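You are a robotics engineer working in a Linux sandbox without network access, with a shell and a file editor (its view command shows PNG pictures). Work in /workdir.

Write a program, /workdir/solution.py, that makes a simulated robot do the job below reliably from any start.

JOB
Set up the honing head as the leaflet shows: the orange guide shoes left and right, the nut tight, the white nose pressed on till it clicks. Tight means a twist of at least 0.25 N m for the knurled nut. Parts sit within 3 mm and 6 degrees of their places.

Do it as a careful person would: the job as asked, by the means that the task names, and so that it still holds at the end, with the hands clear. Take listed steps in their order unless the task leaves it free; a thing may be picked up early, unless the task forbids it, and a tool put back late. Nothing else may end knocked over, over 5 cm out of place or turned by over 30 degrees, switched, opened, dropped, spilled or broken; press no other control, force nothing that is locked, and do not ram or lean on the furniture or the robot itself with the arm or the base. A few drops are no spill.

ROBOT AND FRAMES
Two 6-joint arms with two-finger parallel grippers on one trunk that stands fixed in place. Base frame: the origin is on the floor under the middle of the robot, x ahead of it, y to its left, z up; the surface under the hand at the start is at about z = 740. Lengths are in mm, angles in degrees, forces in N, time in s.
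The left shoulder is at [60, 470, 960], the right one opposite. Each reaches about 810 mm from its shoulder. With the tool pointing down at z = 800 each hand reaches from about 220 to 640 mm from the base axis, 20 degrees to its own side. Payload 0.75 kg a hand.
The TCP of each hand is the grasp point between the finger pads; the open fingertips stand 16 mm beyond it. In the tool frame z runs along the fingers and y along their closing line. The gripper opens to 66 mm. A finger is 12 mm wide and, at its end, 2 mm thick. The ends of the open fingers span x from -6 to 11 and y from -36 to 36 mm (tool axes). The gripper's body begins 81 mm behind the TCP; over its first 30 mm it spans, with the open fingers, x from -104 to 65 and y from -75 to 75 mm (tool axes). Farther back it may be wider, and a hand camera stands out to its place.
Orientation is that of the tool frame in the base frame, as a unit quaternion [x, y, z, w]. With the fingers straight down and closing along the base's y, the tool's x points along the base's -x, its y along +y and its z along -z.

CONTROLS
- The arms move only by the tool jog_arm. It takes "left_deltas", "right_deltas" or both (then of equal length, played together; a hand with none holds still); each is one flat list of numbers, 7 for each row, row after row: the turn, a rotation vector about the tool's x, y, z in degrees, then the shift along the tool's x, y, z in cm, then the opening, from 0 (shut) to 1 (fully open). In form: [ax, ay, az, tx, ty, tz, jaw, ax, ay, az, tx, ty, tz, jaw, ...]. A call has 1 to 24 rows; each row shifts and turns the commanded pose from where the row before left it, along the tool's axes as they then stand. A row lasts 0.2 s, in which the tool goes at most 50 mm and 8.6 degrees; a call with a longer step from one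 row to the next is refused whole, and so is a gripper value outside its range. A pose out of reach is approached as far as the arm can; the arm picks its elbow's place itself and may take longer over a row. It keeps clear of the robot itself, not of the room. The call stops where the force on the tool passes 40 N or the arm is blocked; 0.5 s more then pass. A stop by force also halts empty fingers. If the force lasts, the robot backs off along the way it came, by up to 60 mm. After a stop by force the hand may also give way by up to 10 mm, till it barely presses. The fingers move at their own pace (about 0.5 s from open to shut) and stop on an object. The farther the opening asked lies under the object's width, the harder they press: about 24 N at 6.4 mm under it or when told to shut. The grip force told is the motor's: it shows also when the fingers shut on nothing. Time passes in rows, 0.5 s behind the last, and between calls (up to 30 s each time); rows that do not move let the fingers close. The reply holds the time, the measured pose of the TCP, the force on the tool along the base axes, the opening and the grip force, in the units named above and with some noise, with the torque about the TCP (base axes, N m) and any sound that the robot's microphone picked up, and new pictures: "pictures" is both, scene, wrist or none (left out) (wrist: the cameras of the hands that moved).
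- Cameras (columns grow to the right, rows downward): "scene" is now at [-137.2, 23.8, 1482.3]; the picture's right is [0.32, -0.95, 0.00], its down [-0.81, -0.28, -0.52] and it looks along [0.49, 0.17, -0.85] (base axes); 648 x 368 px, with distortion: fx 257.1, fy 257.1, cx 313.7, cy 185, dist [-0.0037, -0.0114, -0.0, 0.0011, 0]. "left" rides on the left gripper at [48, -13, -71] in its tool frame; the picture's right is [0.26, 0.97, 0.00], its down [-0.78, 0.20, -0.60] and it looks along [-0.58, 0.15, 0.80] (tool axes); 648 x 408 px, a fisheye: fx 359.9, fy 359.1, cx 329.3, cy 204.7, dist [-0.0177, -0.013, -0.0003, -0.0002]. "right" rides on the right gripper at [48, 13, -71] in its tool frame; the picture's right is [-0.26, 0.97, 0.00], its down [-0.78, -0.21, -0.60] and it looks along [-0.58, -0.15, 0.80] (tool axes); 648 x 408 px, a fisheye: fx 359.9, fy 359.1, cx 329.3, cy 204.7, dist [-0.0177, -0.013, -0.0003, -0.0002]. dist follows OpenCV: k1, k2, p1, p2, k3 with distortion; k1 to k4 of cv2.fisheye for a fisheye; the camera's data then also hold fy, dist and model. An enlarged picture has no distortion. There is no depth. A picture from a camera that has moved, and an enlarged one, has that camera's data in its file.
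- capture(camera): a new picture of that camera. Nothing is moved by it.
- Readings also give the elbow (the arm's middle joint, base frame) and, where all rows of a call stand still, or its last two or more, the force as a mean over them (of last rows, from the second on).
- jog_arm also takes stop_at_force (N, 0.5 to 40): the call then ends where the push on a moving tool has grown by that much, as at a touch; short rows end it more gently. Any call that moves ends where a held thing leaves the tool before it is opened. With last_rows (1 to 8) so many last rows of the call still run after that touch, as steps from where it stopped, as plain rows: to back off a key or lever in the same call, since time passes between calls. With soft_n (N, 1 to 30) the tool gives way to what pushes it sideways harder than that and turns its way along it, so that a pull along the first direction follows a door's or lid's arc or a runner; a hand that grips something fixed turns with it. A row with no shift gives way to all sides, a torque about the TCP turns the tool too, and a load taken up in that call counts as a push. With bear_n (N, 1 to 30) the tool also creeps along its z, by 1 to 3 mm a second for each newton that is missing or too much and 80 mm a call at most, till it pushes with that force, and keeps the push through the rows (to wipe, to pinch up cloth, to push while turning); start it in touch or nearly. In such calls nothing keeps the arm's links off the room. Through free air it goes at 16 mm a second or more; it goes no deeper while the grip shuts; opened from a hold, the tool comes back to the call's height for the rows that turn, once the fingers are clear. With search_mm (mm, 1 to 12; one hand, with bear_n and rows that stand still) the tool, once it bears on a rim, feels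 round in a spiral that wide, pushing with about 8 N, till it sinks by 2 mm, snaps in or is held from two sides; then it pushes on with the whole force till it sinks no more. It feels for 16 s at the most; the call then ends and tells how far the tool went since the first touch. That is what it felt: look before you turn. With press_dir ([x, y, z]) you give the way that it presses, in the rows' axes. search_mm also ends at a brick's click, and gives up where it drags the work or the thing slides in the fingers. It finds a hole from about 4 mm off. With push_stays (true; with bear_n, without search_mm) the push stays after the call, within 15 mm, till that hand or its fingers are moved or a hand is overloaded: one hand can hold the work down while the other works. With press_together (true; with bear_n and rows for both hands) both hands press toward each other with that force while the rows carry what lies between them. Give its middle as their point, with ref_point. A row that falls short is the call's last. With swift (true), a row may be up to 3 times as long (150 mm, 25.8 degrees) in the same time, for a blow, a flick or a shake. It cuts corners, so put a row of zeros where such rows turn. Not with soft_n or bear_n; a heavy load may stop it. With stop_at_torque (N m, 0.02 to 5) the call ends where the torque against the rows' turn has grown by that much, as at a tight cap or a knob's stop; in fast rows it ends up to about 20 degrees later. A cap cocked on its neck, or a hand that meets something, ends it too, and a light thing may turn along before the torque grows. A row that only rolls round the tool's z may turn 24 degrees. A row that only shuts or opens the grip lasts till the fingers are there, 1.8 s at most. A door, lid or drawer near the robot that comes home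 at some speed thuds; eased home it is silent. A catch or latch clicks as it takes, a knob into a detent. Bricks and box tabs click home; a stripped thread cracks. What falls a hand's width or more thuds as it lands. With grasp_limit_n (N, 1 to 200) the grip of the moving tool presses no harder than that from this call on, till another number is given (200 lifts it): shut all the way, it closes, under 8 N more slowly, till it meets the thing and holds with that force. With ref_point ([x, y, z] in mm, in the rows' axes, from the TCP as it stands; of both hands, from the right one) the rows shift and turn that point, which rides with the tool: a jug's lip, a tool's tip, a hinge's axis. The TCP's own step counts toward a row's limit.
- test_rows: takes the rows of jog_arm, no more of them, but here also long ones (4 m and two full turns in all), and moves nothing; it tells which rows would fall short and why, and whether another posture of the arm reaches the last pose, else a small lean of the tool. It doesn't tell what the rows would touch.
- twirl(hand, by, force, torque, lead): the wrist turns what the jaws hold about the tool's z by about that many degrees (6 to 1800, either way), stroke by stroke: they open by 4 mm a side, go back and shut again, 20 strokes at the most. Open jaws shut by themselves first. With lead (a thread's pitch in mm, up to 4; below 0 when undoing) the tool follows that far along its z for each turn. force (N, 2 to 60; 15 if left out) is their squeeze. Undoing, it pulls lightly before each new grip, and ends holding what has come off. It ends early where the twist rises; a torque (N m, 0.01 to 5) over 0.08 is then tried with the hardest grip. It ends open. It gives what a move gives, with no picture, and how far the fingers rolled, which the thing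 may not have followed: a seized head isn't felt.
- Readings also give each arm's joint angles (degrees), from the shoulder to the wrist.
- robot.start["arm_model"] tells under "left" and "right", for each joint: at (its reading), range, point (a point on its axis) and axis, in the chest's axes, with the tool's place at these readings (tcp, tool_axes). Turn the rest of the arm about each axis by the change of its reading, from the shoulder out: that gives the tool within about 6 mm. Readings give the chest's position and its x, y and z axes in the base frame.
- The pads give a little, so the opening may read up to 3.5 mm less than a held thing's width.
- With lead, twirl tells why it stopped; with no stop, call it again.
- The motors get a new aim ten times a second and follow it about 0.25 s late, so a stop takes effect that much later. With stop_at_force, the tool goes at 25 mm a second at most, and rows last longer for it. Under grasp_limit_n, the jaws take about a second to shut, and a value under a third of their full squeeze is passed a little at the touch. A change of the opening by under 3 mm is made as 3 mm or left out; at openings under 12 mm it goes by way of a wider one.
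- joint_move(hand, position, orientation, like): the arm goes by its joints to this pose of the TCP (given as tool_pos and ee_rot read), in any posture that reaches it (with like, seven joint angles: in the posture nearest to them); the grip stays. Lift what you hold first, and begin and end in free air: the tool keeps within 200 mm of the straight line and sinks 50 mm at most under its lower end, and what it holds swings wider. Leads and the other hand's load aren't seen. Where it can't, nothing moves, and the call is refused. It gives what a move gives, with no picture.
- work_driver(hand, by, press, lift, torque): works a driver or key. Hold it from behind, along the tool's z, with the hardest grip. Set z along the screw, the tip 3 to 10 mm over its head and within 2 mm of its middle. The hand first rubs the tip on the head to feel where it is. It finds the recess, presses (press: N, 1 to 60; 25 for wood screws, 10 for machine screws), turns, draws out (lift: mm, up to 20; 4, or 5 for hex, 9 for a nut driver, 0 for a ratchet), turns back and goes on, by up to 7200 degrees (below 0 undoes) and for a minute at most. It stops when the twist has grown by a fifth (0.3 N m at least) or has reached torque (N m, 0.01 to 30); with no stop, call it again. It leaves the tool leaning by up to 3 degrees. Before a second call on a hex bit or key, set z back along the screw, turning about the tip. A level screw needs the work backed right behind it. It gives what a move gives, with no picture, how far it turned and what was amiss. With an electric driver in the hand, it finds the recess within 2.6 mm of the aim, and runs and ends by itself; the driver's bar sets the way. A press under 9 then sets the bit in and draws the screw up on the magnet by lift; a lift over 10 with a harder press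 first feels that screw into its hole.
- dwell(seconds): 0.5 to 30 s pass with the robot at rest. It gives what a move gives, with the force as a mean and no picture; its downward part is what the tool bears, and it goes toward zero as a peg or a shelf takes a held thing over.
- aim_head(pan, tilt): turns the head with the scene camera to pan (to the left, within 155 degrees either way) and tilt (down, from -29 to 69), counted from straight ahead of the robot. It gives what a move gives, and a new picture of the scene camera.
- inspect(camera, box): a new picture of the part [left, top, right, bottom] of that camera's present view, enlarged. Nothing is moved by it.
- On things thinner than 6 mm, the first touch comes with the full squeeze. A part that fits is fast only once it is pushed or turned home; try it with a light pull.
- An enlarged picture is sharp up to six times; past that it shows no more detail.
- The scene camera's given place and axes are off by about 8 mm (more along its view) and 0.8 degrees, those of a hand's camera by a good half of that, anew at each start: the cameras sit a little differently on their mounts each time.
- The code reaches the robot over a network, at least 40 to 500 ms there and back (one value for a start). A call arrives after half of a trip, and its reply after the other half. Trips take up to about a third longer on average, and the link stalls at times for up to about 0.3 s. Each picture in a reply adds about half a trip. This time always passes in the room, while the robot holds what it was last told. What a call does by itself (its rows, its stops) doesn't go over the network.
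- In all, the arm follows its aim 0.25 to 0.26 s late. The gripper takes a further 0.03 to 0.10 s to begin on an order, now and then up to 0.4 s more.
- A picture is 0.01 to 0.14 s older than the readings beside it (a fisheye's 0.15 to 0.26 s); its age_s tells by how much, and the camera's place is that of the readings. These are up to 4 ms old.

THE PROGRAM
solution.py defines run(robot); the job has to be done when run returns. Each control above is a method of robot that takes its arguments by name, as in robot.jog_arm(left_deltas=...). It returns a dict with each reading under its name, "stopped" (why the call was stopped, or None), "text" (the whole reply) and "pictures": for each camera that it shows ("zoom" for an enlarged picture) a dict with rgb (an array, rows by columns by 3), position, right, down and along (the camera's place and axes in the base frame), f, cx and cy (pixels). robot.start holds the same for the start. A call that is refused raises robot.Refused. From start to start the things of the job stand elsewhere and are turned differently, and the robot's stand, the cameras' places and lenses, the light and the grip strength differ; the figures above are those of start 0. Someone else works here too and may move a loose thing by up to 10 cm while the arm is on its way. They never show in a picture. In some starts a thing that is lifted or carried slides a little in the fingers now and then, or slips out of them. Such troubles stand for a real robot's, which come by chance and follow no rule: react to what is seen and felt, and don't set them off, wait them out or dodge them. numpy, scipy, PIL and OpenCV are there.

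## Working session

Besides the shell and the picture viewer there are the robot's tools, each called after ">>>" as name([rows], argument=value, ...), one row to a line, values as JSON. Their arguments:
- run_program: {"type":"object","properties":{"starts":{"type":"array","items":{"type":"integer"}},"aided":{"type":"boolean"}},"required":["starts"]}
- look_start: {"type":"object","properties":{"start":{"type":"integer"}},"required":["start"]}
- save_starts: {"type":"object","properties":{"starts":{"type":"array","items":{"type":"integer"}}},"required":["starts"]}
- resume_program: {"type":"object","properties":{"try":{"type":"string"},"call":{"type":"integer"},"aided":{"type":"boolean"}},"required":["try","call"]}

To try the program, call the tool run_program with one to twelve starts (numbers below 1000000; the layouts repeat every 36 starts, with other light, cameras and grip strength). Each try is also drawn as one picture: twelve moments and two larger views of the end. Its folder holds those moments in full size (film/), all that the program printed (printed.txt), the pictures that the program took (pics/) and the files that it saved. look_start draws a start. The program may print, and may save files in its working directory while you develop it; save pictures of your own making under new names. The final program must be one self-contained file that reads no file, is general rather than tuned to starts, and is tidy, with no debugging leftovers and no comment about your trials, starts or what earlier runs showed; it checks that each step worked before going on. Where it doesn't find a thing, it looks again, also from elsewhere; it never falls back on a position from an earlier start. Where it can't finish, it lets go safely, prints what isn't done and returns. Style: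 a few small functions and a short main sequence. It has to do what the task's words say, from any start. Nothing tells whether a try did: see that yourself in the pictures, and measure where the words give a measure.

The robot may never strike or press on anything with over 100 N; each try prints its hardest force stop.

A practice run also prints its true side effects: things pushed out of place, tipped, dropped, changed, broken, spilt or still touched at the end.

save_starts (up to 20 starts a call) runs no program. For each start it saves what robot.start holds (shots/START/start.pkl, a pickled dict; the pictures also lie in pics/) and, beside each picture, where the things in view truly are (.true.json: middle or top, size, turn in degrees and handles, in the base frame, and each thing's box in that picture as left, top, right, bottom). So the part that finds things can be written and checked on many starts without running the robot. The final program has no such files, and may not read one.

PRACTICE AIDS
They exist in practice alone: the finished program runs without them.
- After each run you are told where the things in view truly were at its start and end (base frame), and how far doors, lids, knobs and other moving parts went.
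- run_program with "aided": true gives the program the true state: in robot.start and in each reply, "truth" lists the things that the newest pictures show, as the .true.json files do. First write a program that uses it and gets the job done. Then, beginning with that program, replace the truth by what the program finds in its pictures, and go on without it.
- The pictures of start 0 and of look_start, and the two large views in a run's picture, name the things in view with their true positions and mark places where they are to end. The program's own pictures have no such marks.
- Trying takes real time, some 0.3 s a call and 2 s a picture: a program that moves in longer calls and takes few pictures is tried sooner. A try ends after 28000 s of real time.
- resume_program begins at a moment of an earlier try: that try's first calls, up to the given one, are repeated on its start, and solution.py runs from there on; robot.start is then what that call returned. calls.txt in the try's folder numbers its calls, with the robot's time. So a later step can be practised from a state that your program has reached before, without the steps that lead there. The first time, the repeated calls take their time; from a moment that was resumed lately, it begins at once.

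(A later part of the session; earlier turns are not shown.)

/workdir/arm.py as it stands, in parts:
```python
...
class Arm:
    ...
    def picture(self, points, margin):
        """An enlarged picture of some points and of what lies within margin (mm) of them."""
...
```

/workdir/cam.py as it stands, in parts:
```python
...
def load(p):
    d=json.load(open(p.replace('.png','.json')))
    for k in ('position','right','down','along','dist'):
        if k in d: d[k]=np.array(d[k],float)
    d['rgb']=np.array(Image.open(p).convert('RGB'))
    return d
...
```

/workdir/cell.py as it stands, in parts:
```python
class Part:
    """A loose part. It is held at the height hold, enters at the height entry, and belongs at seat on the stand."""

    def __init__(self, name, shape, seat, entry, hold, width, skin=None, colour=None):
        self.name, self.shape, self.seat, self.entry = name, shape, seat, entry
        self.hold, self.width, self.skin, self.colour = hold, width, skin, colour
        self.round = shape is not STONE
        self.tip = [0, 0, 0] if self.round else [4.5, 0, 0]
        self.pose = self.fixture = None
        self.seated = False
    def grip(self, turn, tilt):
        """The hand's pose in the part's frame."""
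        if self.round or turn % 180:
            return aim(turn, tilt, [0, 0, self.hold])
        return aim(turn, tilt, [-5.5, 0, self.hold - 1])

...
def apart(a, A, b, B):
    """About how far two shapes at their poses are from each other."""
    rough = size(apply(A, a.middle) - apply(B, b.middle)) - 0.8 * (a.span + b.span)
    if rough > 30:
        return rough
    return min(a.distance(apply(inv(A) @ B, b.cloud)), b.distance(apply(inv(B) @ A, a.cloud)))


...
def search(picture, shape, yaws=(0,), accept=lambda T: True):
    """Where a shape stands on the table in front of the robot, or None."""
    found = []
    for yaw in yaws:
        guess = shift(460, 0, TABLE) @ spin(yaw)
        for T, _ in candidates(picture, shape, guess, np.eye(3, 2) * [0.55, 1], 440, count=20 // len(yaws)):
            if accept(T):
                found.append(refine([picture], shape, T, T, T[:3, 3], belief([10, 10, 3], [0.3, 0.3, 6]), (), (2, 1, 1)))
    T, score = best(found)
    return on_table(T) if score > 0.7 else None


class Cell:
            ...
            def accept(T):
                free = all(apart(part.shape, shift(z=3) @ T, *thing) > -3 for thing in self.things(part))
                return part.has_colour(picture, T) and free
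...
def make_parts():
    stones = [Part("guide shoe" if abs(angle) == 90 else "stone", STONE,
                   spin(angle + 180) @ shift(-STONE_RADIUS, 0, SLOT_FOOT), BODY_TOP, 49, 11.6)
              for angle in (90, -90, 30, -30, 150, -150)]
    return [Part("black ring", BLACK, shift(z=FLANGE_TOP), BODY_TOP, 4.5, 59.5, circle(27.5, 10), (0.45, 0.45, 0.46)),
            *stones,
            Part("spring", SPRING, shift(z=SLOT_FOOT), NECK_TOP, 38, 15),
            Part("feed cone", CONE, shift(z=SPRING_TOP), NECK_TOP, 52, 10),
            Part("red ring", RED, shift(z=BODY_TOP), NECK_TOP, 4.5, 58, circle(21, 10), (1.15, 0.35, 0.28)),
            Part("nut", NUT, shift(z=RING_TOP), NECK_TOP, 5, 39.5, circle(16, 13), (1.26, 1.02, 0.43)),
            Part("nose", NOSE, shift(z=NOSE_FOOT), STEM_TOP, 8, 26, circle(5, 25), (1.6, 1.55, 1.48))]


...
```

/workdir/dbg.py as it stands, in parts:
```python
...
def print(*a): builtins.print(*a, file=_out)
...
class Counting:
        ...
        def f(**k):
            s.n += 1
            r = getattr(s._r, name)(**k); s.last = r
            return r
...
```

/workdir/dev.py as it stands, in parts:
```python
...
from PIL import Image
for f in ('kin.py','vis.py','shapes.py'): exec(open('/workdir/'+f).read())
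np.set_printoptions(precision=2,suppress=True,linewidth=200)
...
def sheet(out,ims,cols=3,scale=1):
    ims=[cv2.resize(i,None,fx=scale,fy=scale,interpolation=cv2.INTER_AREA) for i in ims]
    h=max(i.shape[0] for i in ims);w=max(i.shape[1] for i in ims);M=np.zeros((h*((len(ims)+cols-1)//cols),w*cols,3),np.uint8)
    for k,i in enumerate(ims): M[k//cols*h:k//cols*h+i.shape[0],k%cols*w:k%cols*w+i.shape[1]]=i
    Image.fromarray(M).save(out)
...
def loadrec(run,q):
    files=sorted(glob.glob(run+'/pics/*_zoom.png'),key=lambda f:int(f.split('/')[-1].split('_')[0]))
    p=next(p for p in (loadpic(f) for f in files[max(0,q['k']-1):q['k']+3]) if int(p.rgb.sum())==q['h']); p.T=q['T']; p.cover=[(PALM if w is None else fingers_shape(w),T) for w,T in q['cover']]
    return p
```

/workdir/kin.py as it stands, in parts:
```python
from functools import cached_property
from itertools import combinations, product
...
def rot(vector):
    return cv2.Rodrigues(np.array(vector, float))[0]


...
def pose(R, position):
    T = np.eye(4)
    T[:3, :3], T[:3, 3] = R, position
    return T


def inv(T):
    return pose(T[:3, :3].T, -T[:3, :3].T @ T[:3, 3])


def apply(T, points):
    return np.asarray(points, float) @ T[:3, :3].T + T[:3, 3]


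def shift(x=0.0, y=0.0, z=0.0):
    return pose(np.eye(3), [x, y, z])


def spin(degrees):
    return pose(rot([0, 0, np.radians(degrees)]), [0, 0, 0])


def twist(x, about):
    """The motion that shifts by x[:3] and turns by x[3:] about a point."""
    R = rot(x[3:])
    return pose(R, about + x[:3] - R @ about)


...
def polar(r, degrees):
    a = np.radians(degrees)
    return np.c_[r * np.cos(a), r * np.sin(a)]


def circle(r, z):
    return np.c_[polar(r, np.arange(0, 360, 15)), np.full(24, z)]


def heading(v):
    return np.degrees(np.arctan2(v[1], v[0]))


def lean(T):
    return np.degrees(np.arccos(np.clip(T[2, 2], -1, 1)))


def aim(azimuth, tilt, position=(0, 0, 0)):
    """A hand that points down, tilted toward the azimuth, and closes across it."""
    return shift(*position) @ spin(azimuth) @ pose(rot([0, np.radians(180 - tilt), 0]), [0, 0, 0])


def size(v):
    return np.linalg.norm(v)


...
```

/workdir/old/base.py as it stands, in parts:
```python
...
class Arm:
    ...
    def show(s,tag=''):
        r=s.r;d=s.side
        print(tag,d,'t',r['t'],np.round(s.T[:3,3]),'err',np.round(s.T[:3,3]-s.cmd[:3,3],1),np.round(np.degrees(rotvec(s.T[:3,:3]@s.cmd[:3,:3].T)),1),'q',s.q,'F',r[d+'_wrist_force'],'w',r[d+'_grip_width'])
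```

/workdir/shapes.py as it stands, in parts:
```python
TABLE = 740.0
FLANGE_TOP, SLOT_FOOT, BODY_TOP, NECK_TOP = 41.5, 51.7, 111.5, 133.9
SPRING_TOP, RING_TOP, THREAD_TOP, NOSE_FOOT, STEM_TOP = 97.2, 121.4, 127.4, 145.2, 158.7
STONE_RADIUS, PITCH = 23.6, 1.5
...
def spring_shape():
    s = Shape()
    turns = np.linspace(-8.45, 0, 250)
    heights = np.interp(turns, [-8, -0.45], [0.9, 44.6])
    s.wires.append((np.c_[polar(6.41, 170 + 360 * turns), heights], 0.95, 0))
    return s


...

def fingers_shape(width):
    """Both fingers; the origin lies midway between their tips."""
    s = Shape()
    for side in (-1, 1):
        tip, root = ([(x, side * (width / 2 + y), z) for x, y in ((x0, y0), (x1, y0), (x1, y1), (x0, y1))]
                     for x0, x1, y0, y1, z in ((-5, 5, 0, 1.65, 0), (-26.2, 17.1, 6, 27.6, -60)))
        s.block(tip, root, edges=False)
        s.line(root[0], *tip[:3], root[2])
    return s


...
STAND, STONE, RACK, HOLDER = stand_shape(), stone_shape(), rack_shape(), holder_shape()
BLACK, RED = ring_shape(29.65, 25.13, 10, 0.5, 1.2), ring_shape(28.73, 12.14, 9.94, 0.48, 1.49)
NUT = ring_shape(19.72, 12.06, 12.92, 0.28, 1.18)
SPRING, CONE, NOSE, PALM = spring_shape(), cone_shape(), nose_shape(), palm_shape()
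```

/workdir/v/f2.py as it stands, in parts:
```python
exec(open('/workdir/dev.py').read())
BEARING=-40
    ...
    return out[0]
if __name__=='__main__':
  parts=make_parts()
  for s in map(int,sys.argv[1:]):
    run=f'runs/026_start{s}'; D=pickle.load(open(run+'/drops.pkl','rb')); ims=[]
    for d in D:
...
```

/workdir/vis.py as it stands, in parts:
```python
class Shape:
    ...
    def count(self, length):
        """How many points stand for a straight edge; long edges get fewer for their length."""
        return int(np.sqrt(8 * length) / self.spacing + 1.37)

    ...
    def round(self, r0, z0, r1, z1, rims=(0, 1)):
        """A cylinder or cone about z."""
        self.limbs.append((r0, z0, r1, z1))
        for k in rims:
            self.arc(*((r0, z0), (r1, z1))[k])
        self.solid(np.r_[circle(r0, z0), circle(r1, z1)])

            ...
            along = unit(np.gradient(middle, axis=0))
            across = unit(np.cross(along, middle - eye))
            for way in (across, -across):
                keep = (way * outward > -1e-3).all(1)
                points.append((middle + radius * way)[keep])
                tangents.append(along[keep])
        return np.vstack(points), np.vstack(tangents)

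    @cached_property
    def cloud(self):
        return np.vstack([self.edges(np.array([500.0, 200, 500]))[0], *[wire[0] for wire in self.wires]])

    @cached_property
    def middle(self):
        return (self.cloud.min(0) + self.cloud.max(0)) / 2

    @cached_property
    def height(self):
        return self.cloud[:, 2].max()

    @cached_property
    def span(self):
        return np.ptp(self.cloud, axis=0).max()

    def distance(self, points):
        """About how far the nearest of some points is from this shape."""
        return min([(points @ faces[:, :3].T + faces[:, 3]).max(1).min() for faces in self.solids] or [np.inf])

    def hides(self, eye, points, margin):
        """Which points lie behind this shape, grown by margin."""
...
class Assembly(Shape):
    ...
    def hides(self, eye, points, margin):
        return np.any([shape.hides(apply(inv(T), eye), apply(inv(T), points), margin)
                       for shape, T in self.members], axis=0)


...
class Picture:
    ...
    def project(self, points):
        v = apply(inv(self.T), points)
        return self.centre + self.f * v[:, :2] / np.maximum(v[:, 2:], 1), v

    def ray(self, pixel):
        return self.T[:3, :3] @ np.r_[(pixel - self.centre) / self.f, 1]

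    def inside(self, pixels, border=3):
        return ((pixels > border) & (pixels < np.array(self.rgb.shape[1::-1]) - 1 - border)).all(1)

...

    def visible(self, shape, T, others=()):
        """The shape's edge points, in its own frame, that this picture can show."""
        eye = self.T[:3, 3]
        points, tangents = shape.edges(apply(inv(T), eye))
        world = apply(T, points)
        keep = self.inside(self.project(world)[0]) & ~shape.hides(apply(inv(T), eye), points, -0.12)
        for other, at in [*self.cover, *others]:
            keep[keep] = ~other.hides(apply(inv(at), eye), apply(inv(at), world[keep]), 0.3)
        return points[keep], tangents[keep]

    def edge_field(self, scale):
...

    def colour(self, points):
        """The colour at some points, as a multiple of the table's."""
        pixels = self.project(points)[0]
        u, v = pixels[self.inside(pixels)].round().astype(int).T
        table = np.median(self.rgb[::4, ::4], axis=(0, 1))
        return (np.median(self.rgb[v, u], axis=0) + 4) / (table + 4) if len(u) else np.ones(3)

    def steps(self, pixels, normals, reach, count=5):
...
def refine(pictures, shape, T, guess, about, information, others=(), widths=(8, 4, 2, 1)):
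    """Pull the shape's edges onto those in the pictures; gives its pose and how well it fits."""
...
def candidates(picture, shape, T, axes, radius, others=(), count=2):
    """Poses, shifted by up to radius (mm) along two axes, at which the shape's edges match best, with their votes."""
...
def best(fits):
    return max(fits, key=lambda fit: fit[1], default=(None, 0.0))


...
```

```bash
cd /workdir && mkdir -p old/r25 && cp kin.py vis.py shapes.py arm.py cell.py dbg.py e17.py e18.py old/r25/ && python3 - <<'E'
import re
def sub(f,a,b):
    s=open(f).read(); assert s.count(a)==1,(f,a,s.count(a)); open(f,'w').write(s.replace(a,b))
sub('kin.py','''def twist(x, about):''','''def pitch(degrees):
    return pose(rot([0, np.radians(degrees), 0]), [0, 0, 0])


def twist(x, about):''')
sub('kin.py',"spin(azimuth) @ pose(rot([0, np.radians(180 - tilt), 0]), [0, 0, 0])","spin(azimuth) @ pitch(180 - tilt)")
sub('kin.py',"from functools import cached_property","from functools import cached_property, lru_cache")
sub('shapes.py','''    turns = np.linspace(-8.45, 0, 250)
    heights = np.interp(turns, [-8, -0.45], [0.9, 44.6])
    s.wires.append((np.c_[polar(6.41, 170 + 360 * turns), heights], 0.95, 0))''','''    turns = np.linspace(-4.225, 4.225, 250)
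    heights = np.interp(turns, [-3.775, 3.775], [0.9, 44.6])
    s.wires.append((np.c_[polar(6.41, 360 * turns), heights], 0.95, 0))''')
sub('shapes.py','def fingers_shape(width):','@lru_cache\ndef fingers_shape(width):')
sub('vis.py','''    def distance(self, points):''','''    def lowest(self, T):
        return (self.cloud @ T[2, :3]).min() + T[2, 3]

    def distance(self, points):''')
sub('vis.py','''    def colour(self, points):
        """The colour at some points, as a multiple of the table's."""
        pixels = self.project(points)[0]
        u, v = pixels[self.inside(pixels)].round().astype(int).T
        table = np.median(self.rgb[::4, ::4], axis=(0, 1))
        return (np.median(self.rgb[v, u], axis=0) + 4) / (table + 4) if len(u) else np.ones(3)
''','''    @cached_property
    def background(self):
        return np.median(self.rgb[::4, ::4], axis=(0, 1))

    def colour(self, points):
        """The colour at some points, as a multiple of the table's."""
        pixels = self.project(points)[0]
        u, v = pixels[self.inside(pixels)].round().astype(int).T
        return (np.median(self.rgb[v, u], axis=0) + 4) / (self.background + 4) if len(u) else np.ones(3)
''')
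sub('vis.py','''    def visible(self, shape, T, others=()):
        """The shape's edge points, in its own frame, that this picture can show."""
        eye = self.T[:3, 3]
        points, tangents = shape.edges(apply(inv(T), eye))
        world = apply(T, points)
        keep = self.inside(self.project(world)[0]) & ~shape.hides(apply(inv(T), eye), points, -0.12)
        for other, at in [*self.cover, *others]:
            keep[keep] = ~other.hides(apply(inv(at), eye), apply(inv(at), world[keep]), 0.3)
        return points[keep], tangents[keep]
''','''    def shows(self, shape, T, points, others=()):
        """Which points of a shape, given in its own frame, this picture can show."""
        eye, world = self.T[:3, 3], apply(T, points)
        keep = self.inside(self.project(world)[0]) & ~shape.hides(apply(inv(T), eye), points, -0.12)
        for other, at in [*self.cover, *others]:
            keep[keep] = ~other.hides(apply(inv(at), eye), apply(inv(at), world[keep]), 0.3)
        return keep

    def visible(self, shape, T, others=()):
        """The shape's edge points and their directions, as far as this picture can show them."""
        points, tangents = shape.edges(apply(inv(T), self.T[:3, 3]))
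        keep = self.shows(shape, T, points, others)
        return points[keep], tangents[keep]
''')
E
cat > part.py <<'E'


class Part:
    """A loose part. It is held at the height hold, enters at the height entry, and belongs at seat on the stand."""

    def __init__(self, name, shape, seat, entry, hold, width, skin=None, colour=None):
        self.name, self.shape, self.seat, self.entry = name, shape, seat, entry
        self.hold, self.width, self.skin, self.colour = hold, width, skin, colour
        self.round = shape is not STONE
        self.tip = [0, 0, 0] if self.round else [4.5, 0, 0]
        self.pose = self.home = None
        self.seated = False

    @property
    def middle(self):
        return apply(self.pose, self.shape.middle)

    def ends(self, T):
        return apply(T, [[0, 0, 0], [0, 0, self.shape.height]])

    def twins(self, T):
        """The poses that look the same as T, the more upright first."""
        flipped = T @ shift(z=self.shape.height) @ np.diag([1, -1, -1, 1])
        return [T] if self.shape in (CONE, NOSE) else sorted([T, flipped], key=lean)

    def grip(self, turn, tilt):
        """The hand's pose in the part's frame."""
        place = [0, 0, self.hold] if self.round or turn % 180 else [-5.5, 0, self.hold - 1]
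        return aim(turn, tilt, place) @ shift(z=np.interp(abs(tilt), [40, 60], [0, 3.5]))

    def grips(self, T, tilts):
        """The grips that come from above and keep off the table when the part lies at T."""
        turns = heading(T[2]) + np.arange(0, 360, 15) if self.round else range(0, 360, 90)
        grips = [self.grip(turn, tilt) for turn in turns for tilt in tilts]
        if not self.round and 90 in tilts:
            grips += [shift(*STONE.middle) @ spin(turn) @ pitch(90) @ spin(roll) @ shift(z=3)
                      for turn in range(0, 360, 15) for roll in (90, -90)]
        for grip in grips:
            hand = T @ grip
            sunk = self.shape.lowest(T) + 1 - fingers_shape(self.across(grip)).lowest(hand)
            if lean(hand) > 127 and abs(hand[2, 1]) < (0.13 if self.round else 0.5) and sunk < 3.5:
                yield inv(T) @ shift(z=max(sunk, 0)) @ hand

    def across(self, grip):
        return self.width if self.round else (18.8, self.width, 59.4)[np.argmax(np.abs(grip[:3, 1]))]

    def opening(self, grip, gap=8):
        return min(66, self.across(grip) + 2 * gap)

    def belief(self, T, millimetres, tilt, yaw):
        return belief(millimetres, [tilt, tilt, yaw if self.shape in (STONE, SPRING) else 0.3], T[:3, :3])

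    def has_colour(self, picture, T):
        change = np.log(picture.colour(apply(T, self.skin)) / self.colour)
        return np.ptp(change) < 0.35 and abs(change.mean()) < 0.45

    def attitudes(self):
        """All the ways that the part may lie, about its middle."""
        step = 480 / self.shape.span
        rolls = range(0, 360, {STONE: 45, SPRING: 120}.get(self.shape, 360))
        for slope in np.linspace(0, 180, 2 * int(60 / step) + 3):
            if slope < 91 or self.shape in (CONE, NOSE):
                for yaw in np.linspace(0, 360, int(360 * np.sin(np.radians(slope)) / step) + 1, endpoint=False):
                    yield from (spin(yaw) @ pitch(slope) @ spin(roll) @ shift(*-self.shape.middle) for roll in rolls)

    def resting(self, attitude, place):
        """The pose in this attitude with the middle over a place and the lowest point on it."""
        T = shift(*place - apply(attitude, self.shape.middle)) @ attitude
        return shift(z=place[2] - self.shape.lowest(T)) @ T


def make_parts():
    """The parts, in the order of the leaflet."""
    face = np.array([(x, y, z) for x, y in ((-9.2, 0), (-5.4, 6), (-5.4, -6)) for z in range(8, 55, 5)])
    stones = [Part("guide shoe" if abs(angle) == 90 else "stone", STONE,
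                   spin(angle + 180) @ shift(-STONE_RADIUS, 0, SLOT_FOOT), BODY_TOP, 49, 11.6, face)
              for angle in (90, -90, 30, -30, 150, -150)]
    return [Part("black ring", BLACK, shift(z=FLANGE_TOP), BODY_TOP, 4.5, 59.5, circle(27.5, 10), (0.45, 0.45, 0.46)),
            *stones,
            Part("spring", SPRING, shift(z=SLOT_FOOT), NECK_TOP, 38, 15),
            Part("feed cone", CONE, shift(z=SPRING_TOP), NECK_TOP, 52, 10),
            Part("red ring", RED, shift(z=BODY_TOP), NECK_TOP, 4.5, 58, circle(21, 10), (1.15, 0.35, 0.28)),
            Part("nut", NUT, shift(z=RING_TOP), NECK_TOP, 5, 39.5, circle(16, 13), (1.26, 1.02, 0.43)),
            Part("nose", NOSE, shift(z=NOSE_FOOT), STEM_TOP, 8, 26, circle(5, 25), (1.6, 1.55, 1.48))]


def apart(a, A, b, B):
    """About how far two shapes at their poses are from each other."""
    rough = size(apply(A, a.middle) - apply(B, b.middle)) - 0.8 * (a.span + b.span)
    if rough > 30:
        return rough
    return min(a.distance(apply(inv(A) @ B, b.cloud)), b.distance(apply(inv(B) @ A, a.cloud)))


def search(picture, shape, yaws=(0,), accept=lambda T: True):
    """Where a shape stands on the table in front of the robot, or None."""
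    found = []
    for yaw in yaws:
        guess = shift(460, 0, TABLE) @ spin(yaw)
        for T, _ in candidates(picture, shape, guess, np.eye(3, 2) * [0.55, 1], 440, count=20 // len(yaws)):
            if accept(T):
                found.append(refine([picture], shape, T, T, T[:3, 3], belief([10, 10, 3], [0.3, 0.3, 6]), (), (2, 1, 1)))
    T, score = best(found)
    return shift(*T[:2, 3], TABLE) @ spin(heading(T[:, 0])) if score > 0.7 else None


def changes(before, after):
    """The places on the table where two pictures from the head differ."""
    a, b = (cv2.GaussianBlur(picture.tone, (0, 0), 1.0) for picture in (before, after))
    change = np.abs(b - a * np.median(b / a, axis=(0, 1))).max(2)
    mask = cv2.morphologyEx((change > 10).astype(np.uint8), cv2.MORPH_CLOSE, np.ones((7, 7)))
    _, _, stats, pixels = cv2.connectedComponentsWithStats(mask)
    eye, rays = after.T[:3, 3], [after.ray(pixel) for pixel in pixels[(stats[:, 4] > 40) & (stats[:, 4] < 6000)]]
    places = [np.r_[(eye + ray * (TABLE + 10 - eye[2]) / ray[2])[:2], TABLE] for ray in rays]
    return [place for place in places if 200 < place[0] < 780 and abs(place[1]) < 420]


def likeness(picture, part, T, score, others):
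    """How sure it is that the part lies at T, given the score of its edges; zero where it can't lie so."""
    floor = part.shape.lowest(T) - TABLE
    gaps = [(apart(part.shape, T, shape, at), shape, at) for shape, at in others]
    if floor < -10 or floor > 10 and min(near for near, _, _ in gaps) > 5:
        return 0
    for near, shape, at in gaps:
        slotted = shape is (HOLDER if part.round else RACK) and lean(part.twins(T)[0]) < 30
        if near < -6 and not slotted or size(apply(at, shape.middle) - apply(T, part.shape.middle)) < 13:
            return 0
    shown = len(picture.visible(part.shape, T, others)[0])
    edges = part.shape.edges(apply(inv(T), picture.T[:3, 3]))[0]
    whole = np.sum(~part.shape.hides(apply(inv(T), picture.T[:3, 3]), edges, -0.12))
    return score * min(1, 1.6 * shown / whole) + 0.12 * face_shows(picture, part, T, others)


def face_shows(picture, part, T, others):
    """1 where a stone's coloured face is seen as T has it, -1 where it is missing, 0 where that can't be told."""
    points = [] if part.round else part.skin[picture.shows(STONE, T, part.skin, others)]
    if len(points) < 3:
        return 0
    red, green, blue = np.log(picture.colour(apply(T, points)))
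    return 1 if max(green - (red + blue) / 2, (red - blue) / 4) > 0.13 else -1


def spot(picture, part, place, others):
    """The part's pose, however it lies, near a place; and how sure that is."""
    shape = part.shape

    def fit(T, widths):
        return refine([picture], shape, T, T, apply(T, shape.middle), part.belief(T, 10, 10, 20), others, widths)

    def ranked(fits, count):
        return sorted(((T, likeness(picture, part, T, score, others)) for T, score in fits), key=lambda f: -f[1])[:count]
    starts = [start for attitude in part.attitudes()
              for start in candidates(picture, shape, part.resting(attitude, place + [0, 0, 4]), np.eye(3, 2), 56)]
    starts = sorted(starts, key=lambda start: -start[1])[:150]
    for turn, tilt in [(0, 0), *product(range(0, 360, 90), (8, 16))] if part.home is not None else ():
        T = part.home @ spin(turn) @ pitch(tilt) @ spin(-turn)
        starts += candidates(picture, shape, T, np.eye(3, 2), 12, others, 1)
    rough = ranked((fit(T, (8, 4, 2)) for T, _ in starts), 24)
    rough += [(T @ spin(180), 0) for T, _ in rough[:4] if not part.round]
    return best(ranked((fit(T, (3, 2, 1.5, 1)) for T, _ in rough), 1))
E
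cat > v/f3.py <<'E'
exec(open('/workdir/dev.py').read())
exec(open('/workdir/part.py').read())
import time
if __name__=='__main__':
  parts=make_parts()
  for s in map(int,sys.argv[1:]):
    run=f'runs/026_start{s}'; D=pickle.load(open(run+'/drops.pkl','rb')); ims=[]; prev=None
    for d in D:
        part=parts[d['k']]
        ov=loadrec(run,d['pics'][2])
        if prev is not None:
            pl=changes(prev,ov); im=ov.rgb.copy()
            for p in pl: cv2.circle(im,tuple(int(a) for a in ov.project([p+[0,0,10]])[0][0]),16,(255,0,255),1)
            ims.append(im); print(s,part.name,np.round(pl)[:,:2].tolist() if pl else [])
        prev=ov
    sheet(f'v/c{s}.png',ims,3,1)
E
python3 v/f3.py 1 2 4 7
```

```text
1 stone [[556.0, -139.0]]
1 stone [[594.0, -81.0], [528.0, -31.0]]
1 guide shoe [[597.0, -308.0], [407.0, -198.0]]
1 spring [[637.0, 281.0], [593.0, -195.0], [572.0, -17.0], [464.0, -76.0]]
1 feed cone [[640.0, 237.0], [543.0, 208.0]]
1 nose [[371.0, -80.0]]
1 nut [[506.0, -123.0], [480.0, -103.0]]
2 stone []
2 stone [[628.0, -87.0]]
2 guide shoe [[615.0, -289.0], [381.0, -211.0]]
2 stone [[610.0, -191.0], [471.0, -117.0]]
2 spring [[668.0, 253.0], [610.0, -142.0], [488.0, -6.0]]
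2 feed cone [[654.0, 220.0], [542.0, 174.0]]
2 nose [[552.0, -219.0], [554.0, -292.0]]
2 nut [[512.0, -93.0], [443.0, -98.0]]
4 stone [[613.0, -134.0]]
4 stone []
4 guide shoe [[600.0, -315.0], [383.0, -198.0]]
4 stone [[596.0, -181.0], [481.0, -100.0]]
4 spring [[634.0, 271.0], [598.0, -230.0], [404.0, 38.0]]
4 feed cone []
4 nose [[384.0, -143.0], [375.0, -161.0]]
4 nut [[449.0, -131.0]]
7 stone [[548.0, -228.0]]
7 stone [[577.0, -61.0]]
7 guide shoe [[593.0, -275.0], [385.0, -207.0]]
7 stone [[591.0, -175.0], [469.0, -112.0]]
7 spring [[630.0, 275.0], [591.0, -129.0], [484.0, -1.0], [471.0, 284.0]]
7 feed cone []
7 nose [[517.0, -147.0], [433.0, -148.0]]
7 nut [[367.0, -14.0]]
```

View /workdir/v/c2.png

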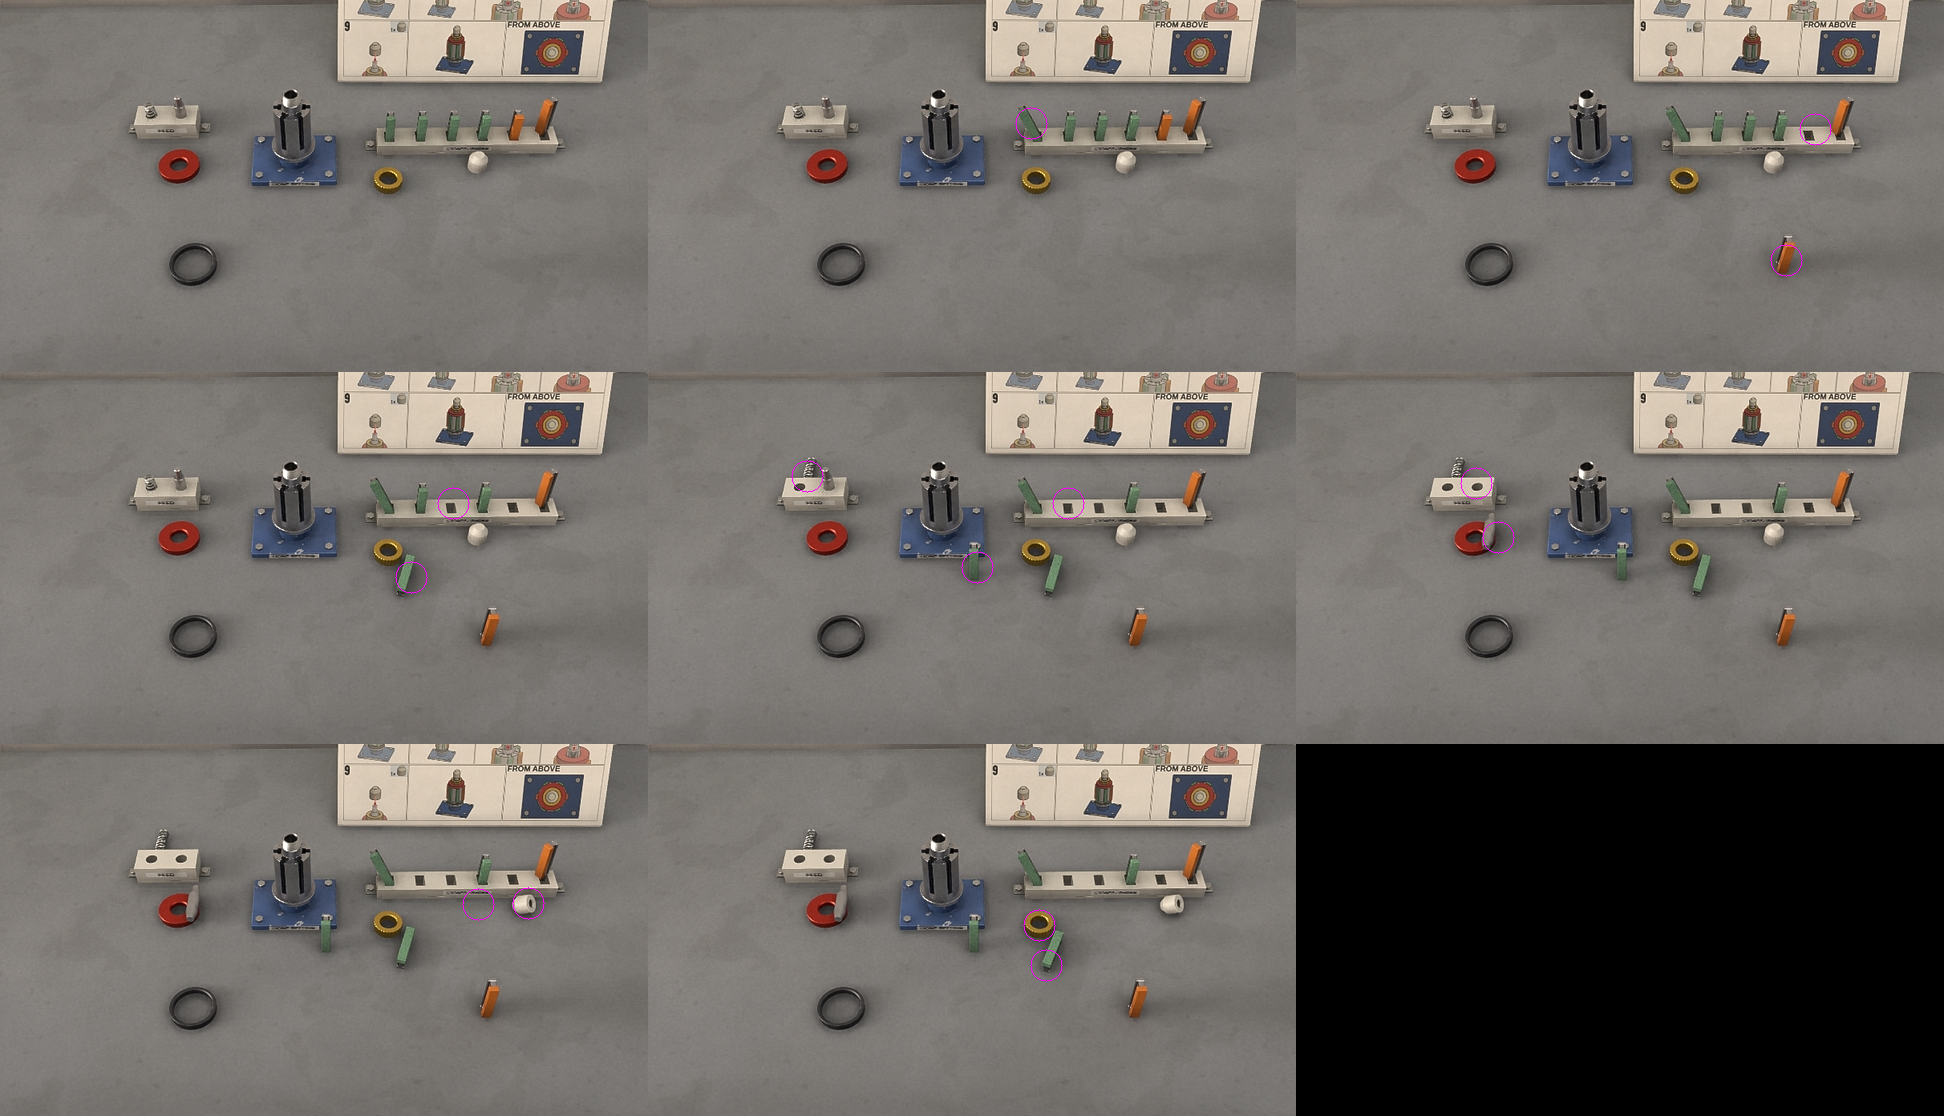

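```bash
cd /workdir && python3 -c "
import json
t=json.load(open('shots/2/pics/000_scene.true.json')) if 0 else None
import glob
f=glob.glob('shots/2/**/*scene*.true.json',recursive=True)[0]; t=json.load(open(f)); t=t if isinstance(t,list) else t['things']
for x in t: print({k:v for k,v in x.items() if k!='box'})" | cut -c1-220
```

```text
{'name': 'lower keeper ring', 'centre': [373.0, 177.0, 745.0], 'size': [60.0, 59.0, 10.0], 'yaw': -71.0, 'tilt': 0, 'foot_top_z': [740.0, 750.0]}
{'name': 'honing stone', 'centre': [580.0, -88.0, 774.0], 'size': [19.0, 12.0, 60.0], 'yaw': 180.0, 'tilt': 0, 'foot_top_z': [744.0, 804.0]}
{'name': 'honing stone', 'centre': [580.0, -133.0, 774.0], 'size': [19.0, 12.0, 60.0], 'yaw': 180.0, 'tilt': 0, 'foot_top_z': [744.0, 804.0]}
{'name': 'honing stone', 'centre': [580.0, -178.0, 774.0], 'size': [19.0, 12.0, 60.0], 'yaw': 180.0, 'tilt': 0, 'foot_top_z': [744.0, 804.0]}
{'name': 'honing stone', 'centre': [580.0, -223.0, 774.0], 'size': [19.0, 12.0, 60.0], 'yaw': 180.0, 'tilt': 0, 'foot_top_z': [744.0, 804.0]}
{'name': 'guide shoe', 'centre': [580.0, -268.0, 774.0], 'size': [19.0, 12.0, 60.0], 'yaw': 180.0, 'tilt': 0, 'foot_top_z': [744.0, 804.0]}
{'name': 'guide shoe', 'centre': [580.0, -313.0, 774.0], 'size': [19.0, 12.0, 60.0], 'yaw': 180.0, 'tilt': 0, 'foot_top_z': [744.0, 804.0]}
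{'name': 'return spring', 'centre': [620.0, 262.0, 767.0], 'size': [15.0, 15.0, 46.0], 'yaw': -90.0, 'tilt': 0, 'foot_top_z': [744.0, 790.0]}
{'name': 'feed cone', 'centre': [620.0, 218.0, 775.0], 'size': [16.0, 16.0, 62.0], 'yaw': -90.0, 'tilt': 0, 'foot_top_z': [744.0, 806.0]}
{'name': 'upper keeper ring', 'centre': [541.0, 215.0, 745.0], 'size': [58.0, 58.0, 10.0], 'yaw': -127.0, 'tilt': 0, 'foot_top_z': [740.0, 750.0]}
{'name': 'knurled nut', 'centre': [508.0, -82.0, 746.0], 'size': [40.0, 40.0, 13.0], 'yaw': -56.0, 'tilt': 0, 'foot_top_z': [740.0, 753.0]}
{'name': 'pilot nose', 'centre': [537.0, -212.0, 753.0], 'size': [26.0, 26.0, 26.0], 'yaw': -99.0, 'tilt': 0, 'foot_top_z': [740.0, 766.0]}
```

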